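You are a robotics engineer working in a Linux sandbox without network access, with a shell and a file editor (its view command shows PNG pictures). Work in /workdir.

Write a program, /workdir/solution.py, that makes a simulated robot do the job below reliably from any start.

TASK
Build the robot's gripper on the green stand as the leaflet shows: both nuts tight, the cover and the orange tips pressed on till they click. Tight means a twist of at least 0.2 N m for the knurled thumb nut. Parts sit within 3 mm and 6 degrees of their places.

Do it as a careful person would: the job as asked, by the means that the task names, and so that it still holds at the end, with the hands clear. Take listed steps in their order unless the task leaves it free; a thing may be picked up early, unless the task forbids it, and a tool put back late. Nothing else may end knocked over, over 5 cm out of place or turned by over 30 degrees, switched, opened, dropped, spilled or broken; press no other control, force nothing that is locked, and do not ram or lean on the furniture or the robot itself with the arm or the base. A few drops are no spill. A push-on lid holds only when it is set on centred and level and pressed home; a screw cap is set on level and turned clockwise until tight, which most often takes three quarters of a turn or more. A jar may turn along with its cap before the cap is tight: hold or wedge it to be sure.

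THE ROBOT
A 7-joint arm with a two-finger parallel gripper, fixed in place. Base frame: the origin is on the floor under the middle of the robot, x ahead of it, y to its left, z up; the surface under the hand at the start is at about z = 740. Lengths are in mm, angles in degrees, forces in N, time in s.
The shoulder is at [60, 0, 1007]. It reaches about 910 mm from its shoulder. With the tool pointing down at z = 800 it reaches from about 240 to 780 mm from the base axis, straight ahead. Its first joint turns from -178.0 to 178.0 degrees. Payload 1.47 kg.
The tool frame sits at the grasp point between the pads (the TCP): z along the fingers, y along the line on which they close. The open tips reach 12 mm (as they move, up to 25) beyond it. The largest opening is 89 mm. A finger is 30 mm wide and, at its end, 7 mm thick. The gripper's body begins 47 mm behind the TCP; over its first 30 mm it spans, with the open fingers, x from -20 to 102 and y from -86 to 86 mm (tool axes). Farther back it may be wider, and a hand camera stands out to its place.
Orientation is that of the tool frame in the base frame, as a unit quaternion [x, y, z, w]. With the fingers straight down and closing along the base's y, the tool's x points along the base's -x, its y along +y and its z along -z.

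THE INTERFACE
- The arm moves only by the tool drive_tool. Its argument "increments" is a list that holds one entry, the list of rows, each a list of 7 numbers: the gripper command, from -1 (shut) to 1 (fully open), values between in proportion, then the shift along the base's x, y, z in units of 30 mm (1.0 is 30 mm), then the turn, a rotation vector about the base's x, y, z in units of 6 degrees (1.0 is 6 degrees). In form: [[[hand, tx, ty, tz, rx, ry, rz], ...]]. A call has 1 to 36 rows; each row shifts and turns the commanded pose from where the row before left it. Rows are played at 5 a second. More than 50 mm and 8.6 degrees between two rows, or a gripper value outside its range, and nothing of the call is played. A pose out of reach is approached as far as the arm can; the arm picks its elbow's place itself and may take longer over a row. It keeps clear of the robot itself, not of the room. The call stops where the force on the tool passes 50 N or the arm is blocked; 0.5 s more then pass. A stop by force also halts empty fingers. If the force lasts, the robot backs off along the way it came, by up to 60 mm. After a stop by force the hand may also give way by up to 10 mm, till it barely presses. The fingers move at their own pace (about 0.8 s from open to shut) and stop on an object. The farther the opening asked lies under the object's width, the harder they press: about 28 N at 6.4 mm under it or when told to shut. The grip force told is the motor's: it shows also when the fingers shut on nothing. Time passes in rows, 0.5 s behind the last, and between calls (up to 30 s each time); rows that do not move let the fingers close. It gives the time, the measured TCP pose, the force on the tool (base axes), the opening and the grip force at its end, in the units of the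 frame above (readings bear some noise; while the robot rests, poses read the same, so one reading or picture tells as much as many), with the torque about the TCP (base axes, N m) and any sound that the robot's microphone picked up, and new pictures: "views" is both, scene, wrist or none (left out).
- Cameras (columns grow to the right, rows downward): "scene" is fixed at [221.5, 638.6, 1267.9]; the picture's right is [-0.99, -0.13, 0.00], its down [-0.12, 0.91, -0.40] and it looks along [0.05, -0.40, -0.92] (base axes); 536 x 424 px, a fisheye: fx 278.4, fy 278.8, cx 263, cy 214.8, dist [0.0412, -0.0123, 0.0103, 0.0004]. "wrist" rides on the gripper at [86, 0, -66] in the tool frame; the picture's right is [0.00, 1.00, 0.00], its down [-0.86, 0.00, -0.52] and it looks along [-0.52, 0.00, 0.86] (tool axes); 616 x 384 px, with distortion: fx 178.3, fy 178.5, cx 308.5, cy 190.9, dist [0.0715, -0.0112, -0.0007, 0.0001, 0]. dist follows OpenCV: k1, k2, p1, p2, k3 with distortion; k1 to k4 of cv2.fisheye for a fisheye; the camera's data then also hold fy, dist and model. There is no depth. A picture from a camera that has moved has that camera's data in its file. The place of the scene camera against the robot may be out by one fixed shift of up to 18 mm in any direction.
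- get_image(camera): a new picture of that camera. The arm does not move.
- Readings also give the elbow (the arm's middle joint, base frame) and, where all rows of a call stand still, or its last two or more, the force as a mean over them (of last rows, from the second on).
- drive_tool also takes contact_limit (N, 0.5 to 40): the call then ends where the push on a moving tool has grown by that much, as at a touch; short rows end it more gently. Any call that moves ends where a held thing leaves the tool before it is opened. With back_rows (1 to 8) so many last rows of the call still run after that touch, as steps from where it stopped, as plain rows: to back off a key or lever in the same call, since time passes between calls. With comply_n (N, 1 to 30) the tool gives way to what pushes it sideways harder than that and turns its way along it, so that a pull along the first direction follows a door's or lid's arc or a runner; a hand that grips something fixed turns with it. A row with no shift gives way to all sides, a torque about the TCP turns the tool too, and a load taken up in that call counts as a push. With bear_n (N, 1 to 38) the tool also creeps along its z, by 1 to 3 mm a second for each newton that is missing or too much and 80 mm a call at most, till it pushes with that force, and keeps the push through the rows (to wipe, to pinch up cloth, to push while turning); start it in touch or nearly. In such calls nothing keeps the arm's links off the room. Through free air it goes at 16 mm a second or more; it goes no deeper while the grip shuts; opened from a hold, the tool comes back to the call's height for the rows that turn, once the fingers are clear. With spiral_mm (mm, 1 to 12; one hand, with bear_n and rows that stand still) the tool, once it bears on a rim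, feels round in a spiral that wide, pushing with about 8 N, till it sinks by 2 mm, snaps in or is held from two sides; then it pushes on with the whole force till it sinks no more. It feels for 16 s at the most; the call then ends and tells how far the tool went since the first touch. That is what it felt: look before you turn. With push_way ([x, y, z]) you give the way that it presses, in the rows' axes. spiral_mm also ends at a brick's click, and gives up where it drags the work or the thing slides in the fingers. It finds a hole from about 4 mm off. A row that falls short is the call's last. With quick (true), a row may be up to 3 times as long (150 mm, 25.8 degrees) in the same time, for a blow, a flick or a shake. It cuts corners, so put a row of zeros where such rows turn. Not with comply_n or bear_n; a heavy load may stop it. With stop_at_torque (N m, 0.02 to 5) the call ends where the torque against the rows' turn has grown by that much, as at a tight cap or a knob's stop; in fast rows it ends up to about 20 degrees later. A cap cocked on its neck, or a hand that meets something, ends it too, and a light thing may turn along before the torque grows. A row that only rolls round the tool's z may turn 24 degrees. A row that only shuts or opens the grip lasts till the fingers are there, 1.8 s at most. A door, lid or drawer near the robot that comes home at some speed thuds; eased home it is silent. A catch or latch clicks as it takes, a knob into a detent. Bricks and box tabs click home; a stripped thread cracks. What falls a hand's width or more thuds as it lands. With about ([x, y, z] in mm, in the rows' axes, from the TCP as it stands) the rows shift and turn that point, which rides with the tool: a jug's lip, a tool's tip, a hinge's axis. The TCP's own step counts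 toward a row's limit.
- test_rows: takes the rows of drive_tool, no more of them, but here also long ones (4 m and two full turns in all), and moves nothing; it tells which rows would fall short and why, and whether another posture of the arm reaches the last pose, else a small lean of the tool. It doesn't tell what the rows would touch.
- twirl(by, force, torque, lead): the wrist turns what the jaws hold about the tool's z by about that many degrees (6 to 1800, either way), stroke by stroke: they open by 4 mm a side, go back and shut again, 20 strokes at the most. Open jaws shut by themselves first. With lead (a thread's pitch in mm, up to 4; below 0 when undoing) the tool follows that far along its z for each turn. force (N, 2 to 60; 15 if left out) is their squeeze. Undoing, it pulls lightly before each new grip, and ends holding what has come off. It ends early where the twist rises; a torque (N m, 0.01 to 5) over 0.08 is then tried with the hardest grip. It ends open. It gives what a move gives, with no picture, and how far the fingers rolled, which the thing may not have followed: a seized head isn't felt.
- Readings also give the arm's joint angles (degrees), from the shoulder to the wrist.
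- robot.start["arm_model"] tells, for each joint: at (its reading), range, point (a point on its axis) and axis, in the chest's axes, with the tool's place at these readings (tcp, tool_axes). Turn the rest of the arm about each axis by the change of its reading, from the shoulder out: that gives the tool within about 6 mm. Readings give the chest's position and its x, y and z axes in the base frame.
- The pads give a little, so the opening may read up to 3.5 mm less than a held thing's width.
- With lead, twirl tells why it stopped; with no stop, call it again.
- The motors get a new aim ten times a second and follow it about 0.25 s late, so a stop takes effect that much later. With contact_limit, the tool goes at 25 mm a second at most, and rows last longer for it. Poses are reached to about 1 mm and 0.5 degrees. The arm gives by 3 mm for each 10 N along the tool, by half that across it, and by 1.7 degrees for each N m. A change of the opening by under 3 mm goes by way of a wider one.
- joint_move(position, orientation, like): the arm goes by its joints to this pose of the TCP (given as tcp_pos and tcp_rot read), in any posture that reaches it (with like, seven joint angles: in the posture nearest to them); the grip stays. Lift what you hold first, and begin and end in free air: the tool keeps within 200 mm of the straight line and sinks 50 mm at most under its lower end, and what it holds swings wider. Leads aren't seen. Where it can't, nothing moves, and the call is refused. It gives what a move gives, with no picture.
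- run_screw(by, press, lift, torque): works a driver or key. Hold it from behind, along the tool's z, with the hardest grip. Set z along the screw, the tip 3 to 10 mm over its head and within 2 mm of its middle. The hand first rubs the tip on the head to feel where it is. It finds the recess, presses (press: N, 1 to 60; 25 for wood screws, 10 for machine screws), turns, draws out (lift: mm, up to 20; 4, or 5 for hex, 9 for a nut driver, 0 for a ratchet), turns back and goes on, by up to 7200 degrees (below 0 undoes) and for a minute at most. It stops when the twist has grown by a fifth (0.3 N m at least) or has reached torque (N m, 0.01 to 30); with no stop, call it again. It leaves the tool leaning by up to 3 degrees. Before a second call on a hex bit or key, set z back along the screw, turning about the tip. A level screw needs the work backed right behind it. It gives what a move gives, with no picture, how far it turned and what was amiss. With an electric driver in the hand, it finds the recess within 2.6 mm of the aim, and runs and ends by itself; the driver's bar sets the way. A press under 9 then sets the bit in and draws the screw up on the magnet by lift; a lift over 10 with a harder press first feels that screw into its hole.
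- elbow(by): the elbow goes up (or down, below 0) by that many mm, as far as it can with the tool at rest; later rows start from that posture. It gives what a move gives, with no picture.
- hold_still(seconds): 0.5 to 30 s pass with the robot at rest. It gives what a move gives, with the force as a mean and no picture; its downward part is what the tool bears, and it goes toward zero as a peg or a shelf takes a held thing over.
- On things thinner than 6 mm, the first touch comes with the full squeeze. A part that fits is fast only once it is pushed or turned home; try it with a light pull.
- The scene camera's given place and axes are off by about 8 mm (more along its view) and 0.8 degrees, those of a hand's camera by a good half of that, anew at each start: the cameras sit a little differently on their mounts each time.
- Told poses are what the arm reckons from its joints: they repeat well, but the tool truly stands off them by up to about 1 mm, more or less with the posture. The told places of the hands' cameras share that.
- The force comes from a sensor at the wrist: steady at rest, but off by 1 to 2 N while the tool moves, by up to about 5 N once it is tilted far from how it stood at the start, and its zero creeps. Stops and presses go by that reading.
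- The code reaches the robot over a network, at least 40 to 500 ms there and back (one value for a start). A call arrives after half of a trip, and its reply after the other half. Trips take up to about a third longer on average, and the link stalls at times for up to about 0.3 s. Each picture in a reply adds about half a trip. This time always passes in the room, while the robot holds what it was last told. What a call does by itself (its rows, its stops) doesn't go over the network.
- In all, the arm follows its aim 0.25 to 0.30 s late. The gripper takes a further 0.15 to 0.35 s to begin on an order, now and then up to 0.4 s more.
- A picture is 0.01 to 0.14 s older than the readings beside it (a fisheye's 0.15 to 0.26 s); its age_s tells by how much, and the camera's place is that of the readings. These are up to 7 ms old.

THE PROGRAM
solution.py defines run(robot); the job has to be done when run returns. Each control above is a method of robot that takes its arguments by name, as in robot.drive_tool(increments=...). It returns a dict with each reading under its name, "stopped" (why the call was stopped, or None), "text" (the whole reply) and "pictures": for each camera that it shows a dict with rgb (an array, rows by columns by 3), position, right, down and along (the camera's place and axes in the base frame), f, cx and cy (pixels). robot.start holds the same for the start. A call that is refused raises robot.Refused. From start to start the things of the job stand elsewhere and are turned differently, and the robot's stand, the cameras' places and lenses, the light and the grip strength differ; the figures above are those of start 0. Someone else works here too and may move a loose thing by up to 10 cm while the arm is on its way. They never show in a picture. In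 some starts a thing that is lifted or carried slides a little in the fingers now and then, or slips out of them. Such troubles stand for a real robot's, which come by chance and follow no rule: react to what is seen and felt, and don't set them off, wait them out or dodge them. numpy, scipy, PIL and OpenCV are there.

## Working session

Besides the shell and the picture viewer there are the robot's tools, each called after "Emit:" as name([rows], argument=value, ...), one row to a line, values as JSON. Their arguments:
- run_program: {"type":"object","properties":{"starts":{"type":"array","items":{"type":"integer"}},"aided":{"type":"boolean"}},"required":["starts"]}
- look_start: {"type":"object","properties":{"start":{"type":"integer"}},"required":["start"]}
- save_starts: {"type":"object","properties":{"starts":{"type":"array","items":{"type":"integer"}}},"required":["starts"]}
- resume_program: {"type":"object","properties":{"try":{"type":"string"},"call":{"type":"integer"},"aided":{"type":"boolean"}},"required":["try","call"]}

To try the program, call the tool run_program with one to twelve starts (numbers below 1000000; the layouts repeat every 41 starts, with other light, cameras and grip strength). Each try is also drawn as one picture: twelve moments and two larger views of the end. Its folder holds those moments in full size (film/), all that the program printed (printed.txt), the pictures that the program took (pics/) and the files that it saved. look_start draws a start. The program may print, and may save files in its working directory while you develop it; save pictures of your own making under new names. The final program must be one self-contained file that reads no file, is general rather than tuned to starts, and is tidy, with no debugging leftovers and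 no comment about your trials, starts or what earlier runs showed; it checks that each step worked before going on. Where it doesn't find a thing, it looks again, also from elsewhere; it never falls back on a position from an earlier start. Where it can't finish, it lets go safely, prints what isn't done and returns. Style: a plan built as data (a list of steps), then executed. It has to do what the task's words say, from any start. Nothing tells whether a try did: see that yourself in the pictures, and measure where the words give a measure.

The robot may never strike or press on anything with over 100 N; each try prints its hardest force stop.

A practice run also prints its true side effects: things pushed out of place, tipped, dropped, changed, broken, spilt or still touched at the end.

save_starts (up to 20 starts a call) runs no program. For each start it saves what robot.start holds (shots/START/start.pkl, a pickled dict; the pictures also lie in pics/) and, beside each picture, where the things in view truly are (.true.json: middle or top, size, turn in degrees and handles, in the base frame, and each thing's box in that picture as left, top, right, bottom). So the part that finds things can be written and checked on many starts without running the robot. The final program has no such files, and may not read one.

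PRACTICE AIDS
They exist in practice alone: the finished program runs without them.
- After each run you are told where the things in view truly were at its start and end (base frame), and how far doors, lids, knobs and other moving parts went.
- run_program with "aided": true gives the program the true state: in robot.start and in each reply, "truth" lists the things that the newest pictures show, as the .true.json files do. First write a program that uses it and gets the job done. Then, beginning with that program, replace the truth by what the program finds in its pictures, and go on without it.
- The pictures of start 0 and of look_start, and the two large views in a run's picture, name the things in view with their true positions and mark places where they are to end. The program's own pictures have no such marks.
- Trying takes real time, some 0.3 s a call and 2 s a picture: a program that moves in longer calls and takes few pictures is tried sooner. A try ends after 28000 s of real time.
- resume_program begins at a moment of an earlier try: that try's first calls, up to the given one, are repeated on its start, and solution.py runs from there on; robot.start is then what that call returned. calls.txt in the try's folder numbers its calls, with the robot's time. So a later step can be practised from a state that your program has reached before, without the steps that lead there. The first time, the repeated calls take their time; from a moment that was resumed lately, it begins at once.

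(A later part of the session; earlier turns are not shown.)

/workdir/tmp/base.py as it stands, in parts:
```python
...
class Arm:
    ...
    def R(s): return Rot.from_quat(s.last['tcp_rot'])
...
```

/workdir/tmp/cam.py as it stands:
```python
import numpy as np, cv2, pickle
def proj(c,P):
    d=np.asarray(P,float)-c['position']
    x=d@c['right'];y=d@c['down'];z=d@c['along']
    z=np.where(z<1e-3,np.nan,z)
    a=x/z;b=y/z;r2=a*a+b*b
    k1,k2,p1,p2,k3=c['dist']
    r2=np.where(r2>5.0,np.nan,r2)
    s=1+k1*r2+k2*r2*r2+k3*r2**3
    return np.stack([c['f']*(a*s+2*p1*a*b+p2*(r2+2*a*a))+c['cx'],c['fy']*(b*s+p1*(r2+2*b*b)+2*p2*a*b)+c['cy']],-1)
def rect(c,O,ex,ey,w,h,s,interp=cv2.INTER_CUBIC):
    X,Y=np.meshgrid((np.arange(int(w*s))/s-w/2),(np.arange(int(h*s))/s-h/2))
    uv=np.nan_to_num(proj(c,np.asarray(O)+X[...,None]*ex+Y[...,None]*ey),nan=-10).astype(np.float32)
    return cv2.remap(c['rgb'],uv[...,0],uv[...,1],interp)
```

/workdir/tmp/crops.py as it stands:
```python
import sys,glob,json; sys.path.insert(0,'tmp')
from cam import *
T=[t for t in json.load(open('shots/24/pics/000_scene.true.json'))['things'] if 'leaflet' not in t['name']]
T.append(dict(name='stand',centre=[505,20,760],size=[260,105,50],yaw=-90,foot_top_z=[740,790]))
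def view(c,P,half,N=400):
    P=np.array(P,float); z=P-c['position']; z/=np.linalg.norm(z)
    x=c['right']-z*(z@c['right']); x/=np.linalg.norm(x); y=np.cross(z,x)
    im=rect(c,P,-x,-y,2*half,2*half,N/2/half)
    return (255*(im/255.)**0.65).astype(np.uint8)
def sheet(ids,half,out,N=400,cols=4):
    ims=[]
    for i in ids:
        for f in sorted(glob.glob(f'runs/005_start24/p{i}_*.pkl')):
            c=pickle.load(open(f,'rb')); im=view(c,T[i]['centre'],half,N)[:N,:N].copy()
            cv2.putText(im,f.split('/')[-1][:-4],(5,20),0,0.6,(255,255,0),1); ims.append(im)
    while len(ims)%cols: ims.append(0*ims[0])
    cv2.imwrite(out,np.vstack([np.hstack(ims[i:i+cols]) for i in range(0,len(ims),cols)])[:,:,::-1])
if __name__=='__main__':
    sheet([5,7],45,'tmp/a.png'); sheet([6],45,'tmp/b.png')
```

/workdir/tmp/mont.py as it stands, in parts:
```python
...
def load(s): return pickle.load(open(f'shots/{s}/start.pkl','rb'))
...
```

View /workdir/tmp/a.png

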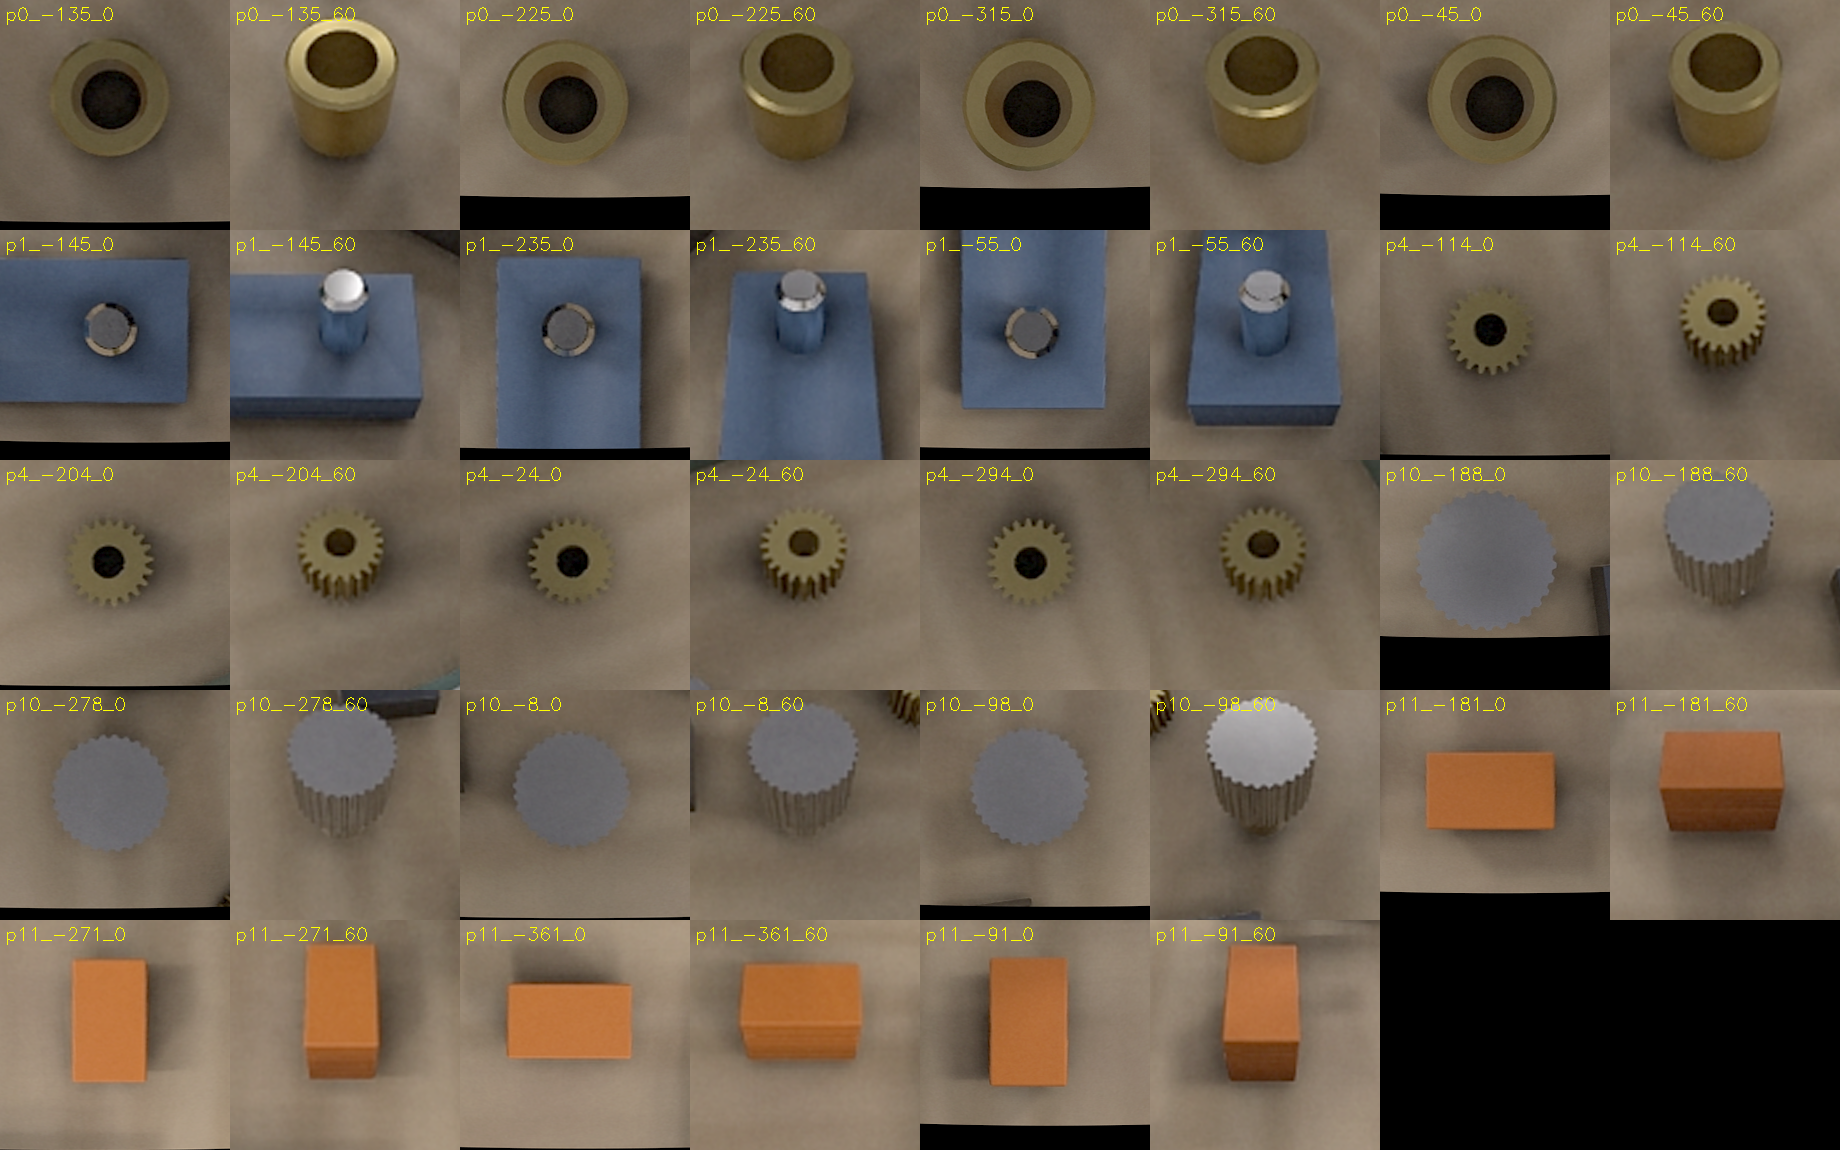

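View /workdir/tmp/b.png

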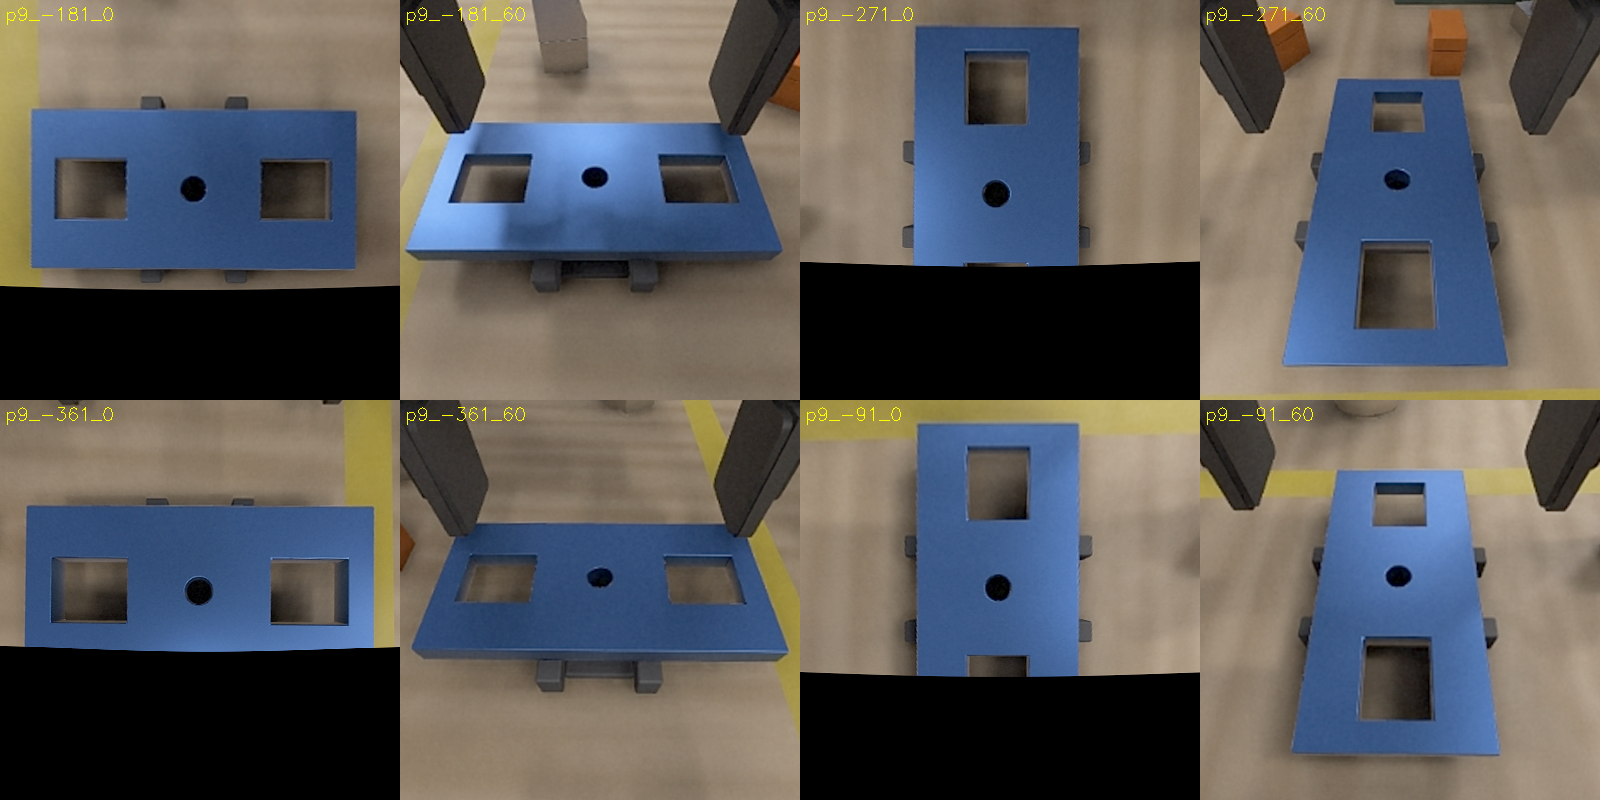

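View /workdir/tmp/c.png

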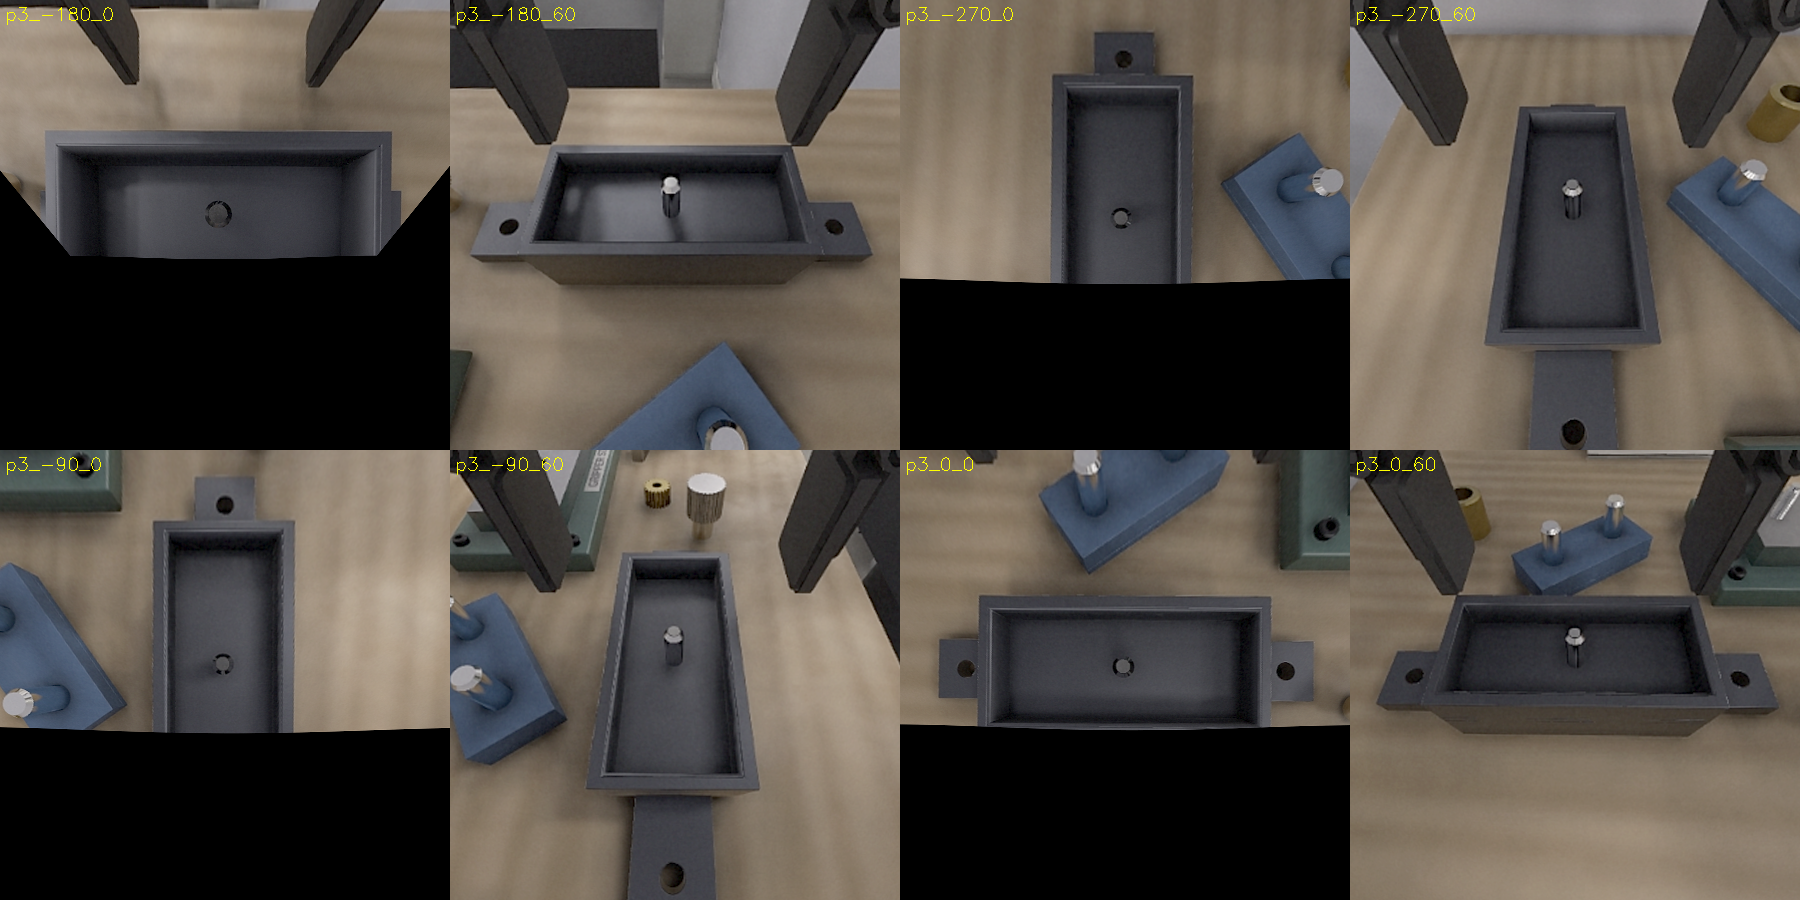

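```bash
cd /workdir; cat > tmp/c3.py <<'E'
import sys; sys.path.insert(0,'tmp')
from crops import *
ims=[]
for f in ['p15_-180_0','p15_-180_60','p15_-90_60','p15_-270_60']:
    c=pickle.load(open(f'runs/005_start24/{f}.pkl','rb'))
    im=cv2.resize(c['rgb'][::-1,::-1],None,fx=1.5,fy=1.5,interpolation=cv2.INTER_CUBIC); ims.append((255*(im/255.)**0.7).astype(np.uint8))
cv2.imwrite('tmp/a.png',np.vstack([np.hstack(ims[:2]),np.hstack(ims[2:])])[:,:,::-1])
E
python3 tmp/c3.py
```

```text
(no output)
```

View /workdir/tmp/a.png

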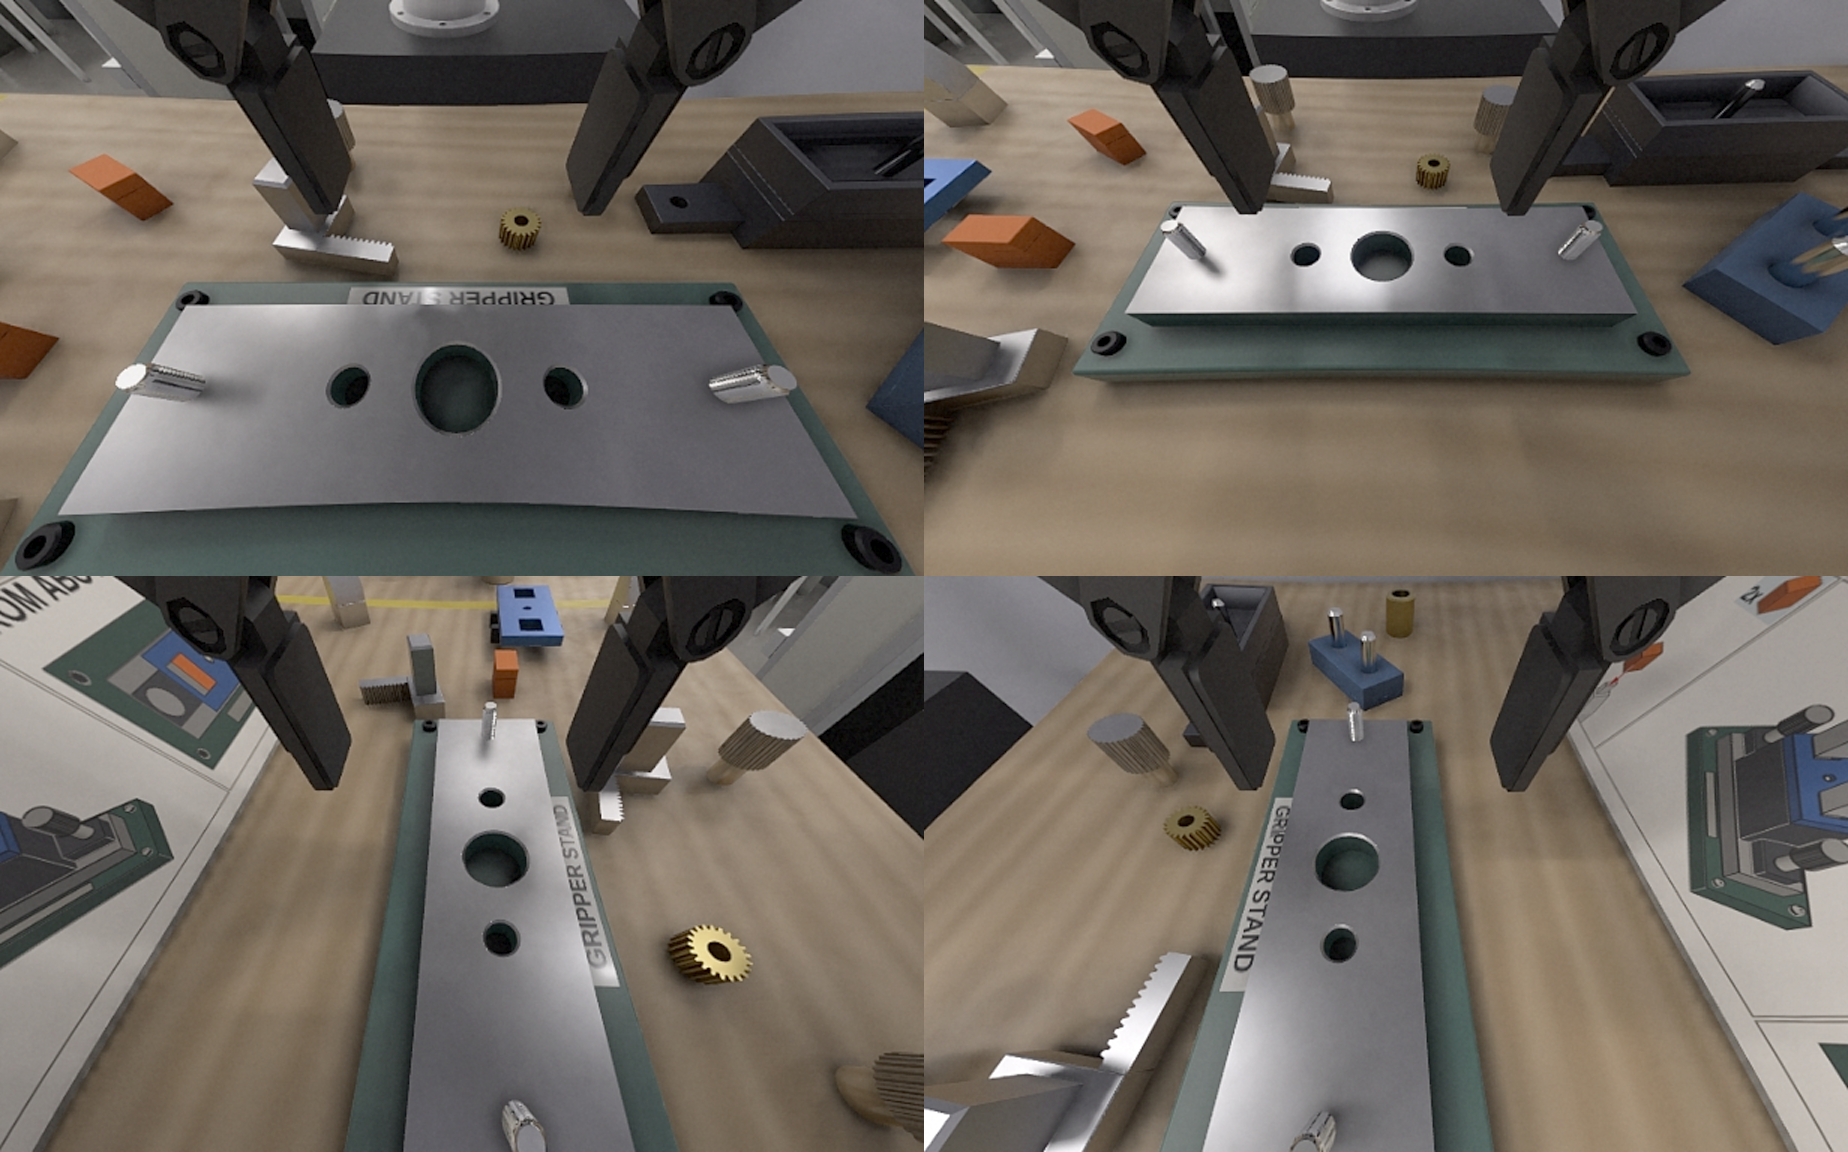

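```bash
cd /workdir; cat > tmp/ef.py <<'E'
"""offline parametric edge fit"""
import numpy as np, cv2, pickle, glob, json
from scipy.spatial.transform import Rotation as Rot
from scipy.spatial import ConvexHull
from scipy.optimize import least_squares
def rectp(x0,x1,y0,y1): return np.array([[x0,y0],[x1,y0],[x1,y1],[x0,y1]],float)
def rc(w,h,x=0,y=0): return rectp(x-w/2,x+w/2,y-h/2,y+h/2)
def circ(r,x=0,y=0,n=32):
    a=np.arange(n)*2*np.pi/n; return np.stack([x+r*np.cos(a),y+r*np.sin(a)],1)
def lift(p,z): return np.column_stack([p,np.full(len(p),z,float)])
class B:
    def __init__(s): s.seg=[]; s.sol=[]; s.cir=[]
    def loop(s,p,z):
        P=lift(p,z); s.seg+=[(P[i],P[(i+1)%len(P)],None) for i in range(len(P))]
    def line(s,a,b): s.seg.append((np.array(a,float),np.array(b,float),None))
    def ring(s,r,z,x=0,y=0): s.cir.append((x,y,z,r))
    def ext(s,p0,z0,z1,p1=None,solid=True,bottom=True,top=True):
        p1=p0 if p1 is None else p1
        if bottom: s.loop(p0,z0)
        if top: s.loop(p1,z1)
        s.seg+=[(a,b,None) for a,b in zip(lift(p0,z0),lift(p1,z1))]
        if solid: s.solid(p0,z0,z1,p1)
    def solid(s,p0,z0,z1,p1=None): s.sol.append(np.vstack([lift(p0,z0),lift(p0 if p1 is None else p1,z1)]))
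    def cyl(s,r,z0,z1,x=0,y=0,bottom=True,top=True):
        if bottom: s.ring(r,z0,x,y)
        if top: s.ring(r,z1,x,y)
        for u in circ(1,n=48): s.seg.append((np.array([x+r*u[0],y+r*u[1],z0]),np.array([x+r*u[0],y+r*u[1],z1]),np.array([*u,0])))
        s.solid(circ(r,x,y,20),z0,z1)
    def sample(s,cnt=None,step=2.0):
        if cnt is None: cnt=[max(1,int(np.linalg.norm(b-a)/step)-1) for a,b,_ in s.seg]+[max(12,int(2*np.pi*c[3]/step)) for c in s.cir]
        A=np.array([q[0] for q in s.seg]).reshape(-1,3);Bb=np.array([q[1] for q in s.seg]).reshape(-1,3);N=np.array([np.zeros(3) if q[2] is None else q[2] for q in s.seg]).reshape(-1,3)
        k=np.array(cnt[:len(s.seg)],int); idx=np.repeat(np.arange(len(k)),k); t=(np.arange(k.sum())-np.repeat(np.cumsum(k)-k,k)+1)/(k[idx]+1)
        P=[A[idx]+(Bb-A)[idx]*t[:,None]]; T=[(Bb-A)[idx]/np.linalg.norm((Bb-A)[idx],axis=1)[:,None]]; NN=[N[idx]]
        for (x,y,z,r),n in zip(s.cir,cnt[len(s.seg):]):
            u=circ(1,n=n); P.append(lift(u*r+[x,y],z)); T.append(lift(u[:,::-1]*[-1,1],0)); NN.append(np.zeros((n,3)))
        return np.vstack(P),np.vstack(T),np.vstack(NN),cnt
    def planes(s): return [np.unique(np.round(ConvexHull(v).equations,6),axis=0) for v in s.sol]
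def hidden(P,eye,planes,eps=0.35):
    h=np.zeros(len(P),bool); D=eye-P
    for E in planes:
        a=P@E[:,:3].T+E[:,3]+eps; b=D@E[:,:3].T
        with np.errstate(divide='ignore',invalid='ignore'): t=-a/b
        lo=np.where(b<0,t,0).max(1); hi=np.where(b>0,t,1).min(1)
        h|=(np.maximum(lo,0)<np.minimum(hi,1))&~((b==0)&(a>0)).any(1)
    return h
class Cam:
    def __init__(s,c):
        s.c=c; s.p0=np.array(c['position'],float); s.R0=Rot.from_matrix(np.array([c['right'],c['down'],c['along']]).T).as_matrix()
        s.img=cv2.GaussianBlur(c['rgb'].astype(np.float32),(0,0),0.6); s.set(np.zeros(10))
    def set(s,m,e=None):
        s.p=s.p0+s.R0@m[:3]; s.R=s.R0@Rot.from_rotvec(np.radians(m[3:6])).as_matrix(); s.m=m
        if e is not None: s.p=s.p+e[:3]; s.R=Rot.from_rotvec(np.radians(e[3:])).as_matrix()@s.R
    def proj(s,P):
        q=(P-s.p)@s.R; z=np.maximum(q[...,2],1e-3); a=q[...,0]/z; b=q[...,1]/z; r2=np.minimum(a*a+b*b,5.)
        c=s.c; k1,k2,p1,p2,k3=c['dist']; m=s.m; k1=k1+m[9]/100; f=1+m[6]/100
        d=1+k1*r2+k2*r2*r2
        return np.stack([f*c['f']*(a*d+2*p1*a*b+p2*(r2+2*a*a))+c['cx']+m[7],f*c['fy']*(b*d+p1*(r2+2*b*b)+2*p2*a*b)+c['cy']+m[8]],-1)
def RZ(a): a=np.radians(a); return np.array([[np.cos(a),-np.sin(a),0],[np.sin(a),np.cos(a),0],[0,0,1]])
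MASK=np.zeros((384,616),np.uint8)
cv2.fillPoly(MASK,[np.array([[60,384],[200,220],[245,220],[250,290],[200,384]]),np.array([[556,384],[416,220],[371,220],[366,290],[416,384]]),np.array([[0,345],[616,345],[616,384],[0,384]])],1)
def match(cam,P,T,N,planes,R,t,rng,mask=MASK):
    eye=(cam.p-t)@R; v=eye-P; v/=np.linalg.norm(v,axis=1)[:,None]
    vh=v[:,:2]/np.linalg.norm(v[:,:2],axis=1)[:,None]
    ok=np.abs((vh*N[:,:2]).sum(1))<0.066
    W=P@R.T+t; uv=cam.proj(W); tn=cam.proj(W+0.5*T@R.T)-uv; L=np.linalg.norm(tn,axis=1)
    ok&=(uv[:,0]>8)&(uv[:,0]<608)&(uv[:,1]>6)&(uv[:,1]<378)&(L>0.1)
    i=np.flatnonzero(ok); i=i[mask[uv[i,1].astype(int),uv[i,0].astype(int)]==0]; i=i[~hidden(P[i],eye,planes)]
    if len(i)<3: return None
    uv=uv[i]; tn=tn[i]/L[i,None]; n=tn[:,::-1]*[1,-1]
    d=np.arange(-rng-1.5,rng+1.51,0.5); prof=0
    for o in (-1,0,1):
        q=(uv[:,None]+n[:,None]*d[None,:,None]+o*tn[:,None]).astype(np.float32)
        prof=prof+cv2.remap(cam.img,q[...,0],q[...,1],cv2.INTER_CUBIC,borderMode=cv2.BORDER_REPLICATE)/3
    g=np.linalg.norm(prof[:,2:]-prof[:,:-2],axis=2); d=d[1:-1]
    pk=(g[:,1:-1]>=g[:,2:])&(g[:,1:-1]>g[:,:-2]); sc=pk*np.sqrt(g[:,1:-1])*np.exp(-0.5*(d[1:-1]/(0.7*rng))**2)
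    j=sc.argmax(1)+1; r=np.arange(len(j)); a,b,c=g[r,j-1],g[r,j],g[r,j+1]
    off=d[j]+0.25*(a-c)/np.minimum(a-2*b+c,-1e-6); w=np.clip((b-3)/10,0,1)*(sc.max(1)>0)
    off=np.where(w>0,off,0)
    return i,uv+n*off[:,None],n,w
def overlay(cam,objs,scale=3,box=None,gamma=0.7):
    im=cv2.resize((255*(cam.c['rgb']/255.)**gamma).astype(np.uint8),None,fx=scale,fy=scale,interpolation=cv2.INTER_CUBIC); U=[]
    for b,pose in objs:
        P,T,N,_=b.sample(step=1.5); R=RZ(pose[3]); m=match(cam,P,T,N,b.planes(),R,np.array(pose[:3]),2,mask=0*MASK)
        if m is None: continue
        uv=(cam.proj(P[m[0]]@R.T+pose[:3])+0.5)*scale-0.5; U.append(uv)
        for u in uv: cv2.circle(im,(int(round(u[0])),int(round(u[1]))),1,(255,0,0),-1)
    if box:
        U=np.vstack(U); c=(U.min(0)+U.max(0))/2; h=(U.max(0)-U.min(0)).max()/2*1.2
        M=np.array([[box/2/h,0,box/2-c[0]*box/2/h],[0,box/2/h,box/2-c[1]*box/2/h]]); im=cv2.warpAffine(im,M,(box,box),flags=cv2.INTER_AREA)[::-1,::-1]
    return im
def fit(items,cams,mount,free_mount=(),rngs=(6,4,3,2,2),verbose=True):
    """items: dict(fn,dims{},free[],pose[x,y,z,yaw],fpose[idx],views[])"""
    def pack(): return np.array([mount[i] for i in free_mount]+[v for it in items for v in [it['dims'][k] for k in it['free']]+[it['pose'][i] for i in it['fpose']]],float)
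    def unpack(x):
        x=list(x)
        for i in free_mount: mount[i]=x.pop(0)
        for it in items:
            for k in it['free']: it['dims'][k]=x.pop(0)
            for i in it['fpose']: it['pose'][i]=x.pop(0)
        for c in cams.values(): c.set(mount,getattr(c,'e',None))
    for rng in rngs:
        unpack(pack()); M=[]
        for it in items:
            b=it['fn'](**it['dims']); P,T,N,cnt=b.sample(); it['cnt']=cnt; pl=b.planes(); it['key']=None
            it['M']=[(v,m) for v in it['views'] for m in [match(cams[v],P,T,N,pl,RZ(it['pose'][3]),np.array(it['pose'][:3]),rng)] if m]
        x0=pack()
        def res(x):
            unpack(x); out=[]
            for it in items:
                key=tuple(it['dims'].values())
                if key!=it['key']: it['P']=it['fn'](**it['dims']).sample(it['cnt'])[0]; it['key']=key
                W=it['P']@RZ(it['pose'][3]).T+it['pose'][:3]
                for v,(i,q,n,w) in it['M']: out.append(((cams[v].proj(W[i])-q)*n).sum(1)*w)
            return np.concatenate(out+[0.05*(x-x0)])
        x=x0.copy()
        for k in range(3):
            r=res(x); J=np.stack([(res(x+1e-3*e)-r)/1e-3 for e in np.eye(len(x))],1); w=1/(1+(r/(0.25*rng))**2)
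            x=x-np.linalg.solve((J*w[:,None]).T@J,(J*w[:,None]).T@r)
        r=res(x)
    if verbose:
        print('med res %.3f n %d'%(np.median(np.abs(r[r!=0])),len(r)),'mount',np.round(mount,2))
        for it in items: print(it['fn'].__name__,np.round(it['pose'],2),{k:round(float(v),2) for k,v in it['dims'].items()})
E
cat > tmp/m1.py <<'E'
import sys; sys.path.insert(0,'tmp')
from ef import *
cams={f.split('/')[-1][:-4]:Cam(pickle.load(open(f,'rb'))) for f in glob.glob('runs/005_start24/*.pkl')}
def V(*pre): return sorted(k for k in cams if k.startswith(pre))
def cover(L=114,W=56,h=8,wx=36,wl=26,ww=22,r=4.5):
    b=B(); b.ext(rc(L,W),0,h); b.loop(rc(wl,ww,wx),h); b.loop(rc(wl,ww,-wx),h); b.ring(r,h); return b
def tip(L=18,W=30,h=22):
    b=B(); b.ext(rc(L,W),0,h); return b
def block(L=90,W=40,h=17):
    b=B(); b.ext(rc(L,W),0,h); return b
def stand(L=250,W=100,h0=12,l=210,w=64,h=24,R=14.5,r=6.5,dx=36,sx=86,sr=4,sh=46,oy=0):
    b=B(); b.ext(rc(L,W,0,oy),0,h0,bottom=False); b.loop(rc(l,w),h); b.solid(rc(l,w),h0,h); b.ring(R,h); b.ring(r,h,dx); b.ring(r,h,-dx)
    for k in (-1,1): b.cyl(sr,h,sh,k*sx,bottom=False)
    return b
import inspect
def item(fn,pose,views,free=None,fpose=(0,1,3)):
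    d={k:v.default for k,v in inspect.signature(fn).parameters.items()}
    return dict(fn=fn,dims=d,free=list(d) if free is None else free,pose=np.array(pose,float),fpose=fpose,views=views)
if __name__=='__main__':
    mount=np.zeros(10)
    I=[item(cover,[440,-278,752,-91],V('ov1','ov3','ov5','ov7'),[]),item(tip,[468,-176,740,179],V('ov1','ov3','ov5','ov7'),[]),item(block,[479,228,740,-55],V('ov0','ov2','ov4','ov6'),[])]
    fit(I,cams,mount,range(6),rngs=(10,8,6,4,3))
    I[0]['views']+=V('p9');I[1]['views']+=V('p11');I[2]['views']+=V('p1_')
    I[0]['free']=['wx','wl','ww','r']
    fit(I,cams,mount,range(6),rngs=(6,4,3,2,2))
    for it in I: it['free']=list(it['dims'])
    fit(I,cams,mount,range(6),rngs=(2,2))
    np.save('tmp/mount24.npy',mount)
    m2=mount.copy(); fit(I,cams,m2,range(10),rngs=(2,2,2))
    for c in cams.values(): c.set(mount)
    S=item(stand,[505,20,740,-90],V('ov'))
    fit([S],cams,mount,rngs=(10,8,6,4,3)); S['views']+=V('p15'); fit([S],cams,mount,rngs=(6,4,3,2,2))
    cv2.imwrite('tmp/a.png',overlay(cams['p15_-180_60'],[(stand(**S['dims']),S['pose'])],2)[::-1,::-1,::-1])
E
time python3 tmp/m1.py
```

```text
med res 0.134 n 1993 mount [-2.19 -3.81  1.88  0.65  1.27 -2.16  0.    0.    0.    0.  ]
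cover [ 446.2  -281.55  752.    -88.78] {'L': 114.0, 'W': 56.0, 'h': 8.0, 'wx': 36.0, 'wl': 26.0, 'ww': 22.0, 'r': 4.5}
tip [ 470.4  -177.08  740.    181.55] {'L': 18.0, 'W': 30.0, 'h': 22.0}
block [473.19 227.79 740.   -52.79] {'L': 90.0, 'W': 40.0, 'h': 17.0}
med res 0.313 n 5203 mount [-1.54 -4.73  3.13  0.57  0.3  -0.4   0.    0.    0.    0.  ]
cover [ 440.37 -278.98  752.    -90.67] {'L': 114.0, 'W': 56.0, 'h': 8.0, 'wx': 36.0, 'wl': 25.19, 'ww': 20.98, 'r': 4.08}
tip [ 467.79 -175.98  740.    179.18] {'L': 18.0, 'W': 30.0, 'h': 22.0}
block [477.95 227.25 740.   -54.87] {'L': 90.0, 'W': 40.0, 'h': 17.0}
med res 0.197 n 5038 mount [-1.35 -4.84  3.48  0.58  0.21 -0.29  0.    0.    0.    0.  ]
cover [ 439.85 -278.93  752.    -90.91] {'L': 113.58, 'W': 55.7, 'h': 7.72, 'wx': 35.99, 'wl': 25.26, 'ww': 21.09, 'r': 4.54}
tip [ 467.77 -175.96  740.    179.28] {'L': 17.7, 'W': 29.64, 'h': 21.57}
block [478.1  227.2  740.   -54.86] {'L': 89.72, 'W': 39.85, 'h': 16.43}
med res 0.188 n 5052 mount [-1.44 -4.98  3.98  0.76  0.17 -0.29 -0.25 -0.28 -0.73  0.07]
cover [ 439.8  -278.95  752.    -90.93] {'L': 113.41, 'W': 55.69, 'h': 7.62, 'wx': 35.92, 'wl': 25.17, 'ww': 21.49, 'r': 4.58}
tip [ 467.76 -175.98  740.    179.27] {'L': 17.69, 'W': 29.58, 'h': 21.5}
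block [478.1  227.24 740.   -54.85] {'L': 89.63, 'W': 39.82, 'h': 16.4}
med res 0.344 n 5234 mount [-1.35 -4.84  3.48  0.58  0.21 -0.29  0.    0.    0.    0.  ]
stand [506.4   18.45 740.   -89.93] {'L': 249.08, 'W': 89.09, 'h0': 14.96, 'l': 204.18, 'w': 59.26, 'h': 29.9, 'R': 12.75, 'r': 12.74, 'dx': 34.86, 'sx': 90.92, 'sr': 12.03, 'sh': 33.25, 'oy': -7.46}
med res 0.304 n 8851 mount [-1.35 -4.84  3.48  0.58  0.21 -0.29  0.    0.    0.    0.  ]
stand [505.59  18.46 740.   -89.95] {'L': 248.7, 'W': 89.3, 'h0': 15.32, 'l': 204.13, 'w': 61.14, 'h': 29.92, 'R': 13.31, 'r': 12.99, 'dx': 34.68, 'sx': 88.96, 'sr': 13.66, 'sh': 31.14, 'oy': -6.74}
real	0m5.243s
user	0m6.490s
sys	0m0.496s
```

View /workdir/tmp/a.png

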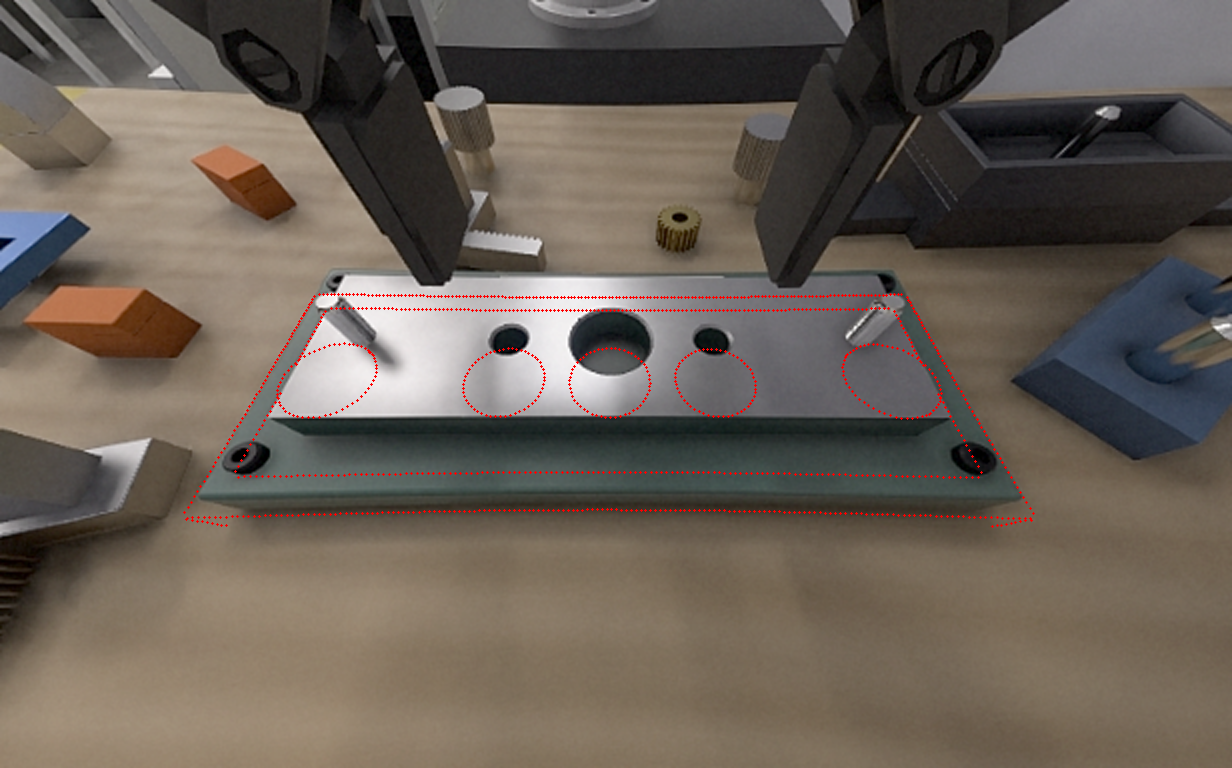

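```bash
cd /workdir; cat > tmp/m2.py <<'E'
import sys; sys.path.insert(0,'tmp')
from m1 import *
mount=np.load('tmp/mount24.npy')
def stand(L=250,W=104,h0=14,l=210,w=64,h=28,R=14.5,r=6.5,dx=36,sx=86,sr=4,sh=48,oy=0):
    b=B(); b.ext(rc(L,W,0,oy),0,h0,bottom=False); b.loop(rc(l,w),h); b.solid(rc(l,w),h0,h); b.ring(R,h); b.ring(r,h,dx); b.ring(r,h,-dx)
    for k in (-1,1): b.cyl(sr,h,sh,k*sx,bottom=False)
    return b
def housing(L=128,W=56,h=46,l=114,w=44,fl=22,EL=200,EW=34,eh=12,hx=86,hr=5,ar=4,ah=44):
    b=B(); b.ext(rc(L,W),0,h,solid=False); b.loop(rc(l,w),h); b.loop(rc(l,w),fl); b.solid(rc(L,W),0,fl)
    for k in (-1,1):
        b.solid(rectp(-L/2,L/2,k*w/2,k*W/2),0,h); b.solid(rectp(k*l/2,k*L/2,-W/2,W/2),0,h)
        b.ext(rectp(k*L/2,k*EL/2,-EW/2,EW/2),0,eh); b.ring(hr,eh,k*hx)
    b.cyl(ar,fl,ah,bottom=False)
    return b
def ring(R=14,r=9,h=28,c=1.2):
    b=B(); b.cyl(R,0,h-c); b.ring(r,h); return b
def pinion(R=9.5,r=3.8,h=13):
    b=B(); b.cyl(R,0,h); b.ring(r,h); return b
def nut(R=12.6,h=36,h0=16,r=6):
    b=B(); b.cyl(R,h0,h); b.cyl(r,0,h0,top=False); return b
def dowel(R=6,h=34,c=1.5,r=4.5):
    b=B(); b.cyl(R,12,h-c,bottom=False); b.ring(r,h); return b
def jaw(x0=-31,x1=31,xb=7,W=43,yr=10,h=13,px=19,py=0,pl=16,pw=20,H=43.5,c=1.5):
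    b=B(); y=W/2
    b.ext(np.array([[x0,y],[x0,yr],[xb,yr],[xb,-y],[x1,-y],[x1,y]]),0,h,solid=False); b.solid(rectp(x0,x1,yr,y),0,h); b.solid(rectp(xb,x1,-y,y),0,h)
    b.ext(rc(pl,pw,px,py),h,H-c); b.loop(rc(pl-2*c,pw-2*c,px,py),H); b.solid(rc(pl,pw,px,py),H-c,H,rc(pl-2*c,pw-2*c,px,py)); return b
def finger(L=26,W=30,h0=20,h=50,xa=-13,xb=3,tx=-5,tl=8,tw=20,H=62,c=1.2):
    b=B(); b.ext(rc(L,W),0,h0,top=False); b.ext(rc(L,W),h0,h,rectp(xa,xb,-W/2,W/2),bottom=False); b.ext(rc(tl,tw,tx),h,H-c); b.loop(rc(tl-2*c,tw-2*c,tx),H); b.solid(rc(tl,tw,tx),H-c,H,rc(tl-2*c,tw-2*c,tx)); return b
def show(its,out,box=330,cols=6,n=6):
    ims=[]
    for it in its:
        vs=[v for v in it['views'] if v[0]=='p']; vs=(sorted(vs,key=lambda v:v.endswith('_0')))[:n]
        ims+=[overlay(cams[v],[(it['fn'](**it['dims']),it['pose'])],5,box) for v in vs]
    while len(ims)%cols: ims.append(0*ims[0])
    cv2.imwrite(out,np.vstack([np.hstack(ims[i:i+cols]) for i in range(0,len(ims),cols)])[:,:,::-1])
if __name__=='__main__':
    for c in cams.values(): c.set(mount)
    S=item(stand,[490,18.5,740,-90],V('ov'),['L','W','h0','l','w','h'])
    fit([S],cams,mount,rngs=(10,8,6,4,3)); S['views']+=V('p15'); S['free']=list(S['dims']);fit([S],cams,mount,rngs=(6,4,3,2,2))
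    I=[item(housing,[381,232,740,-90],V('p3')),item(jaw,[553,-146,740,14],V('p7')),item(finger,[333,-298,740,-79],V('p6'))]
    show([S]+I,'tmp/a.png',450,4,4)
E
time python3 tmp/m2.py
```

```text
med res 0.300 n 4881 mount [-1.35 -4.84  3.48  0.58  0.21 -0.29  0.    0.    0.    0.  ]
stand [488.32  18.47 740.   -89.99] {'L': 249.31, 'W': 98.94, 'h0': 14.85, 'l': 204.42, 'w': 60.23, 'h': 29.29, 'R': 14.5, 'r': 6.5, 'dx': 36.0, 'sx': 86.0, 'sr': 4.0, 'sh': 48.0, 'oy': 0.0}
med res 0.258 n 7980 mount [-1.35 -4.84  3.48  0.58  0.21 -0.29  0.    0.    0.    0.  ]
stand [488.27  18.47 740.   -89.99] {'L': 249.09, 'W': 98.83, 'h0': 15.19, 'l': 204.43, 'w': 60.26, 'h': 29.71, 'R': 14.22, 'r': 6.3, 'dx': 35.59, 'sx': 85.24, 'sr': 3.35, 'sh': 47.5, 'oy': -0.04}
real	0m2.181s
user	0m2.164s
sys	0m0.256s
```

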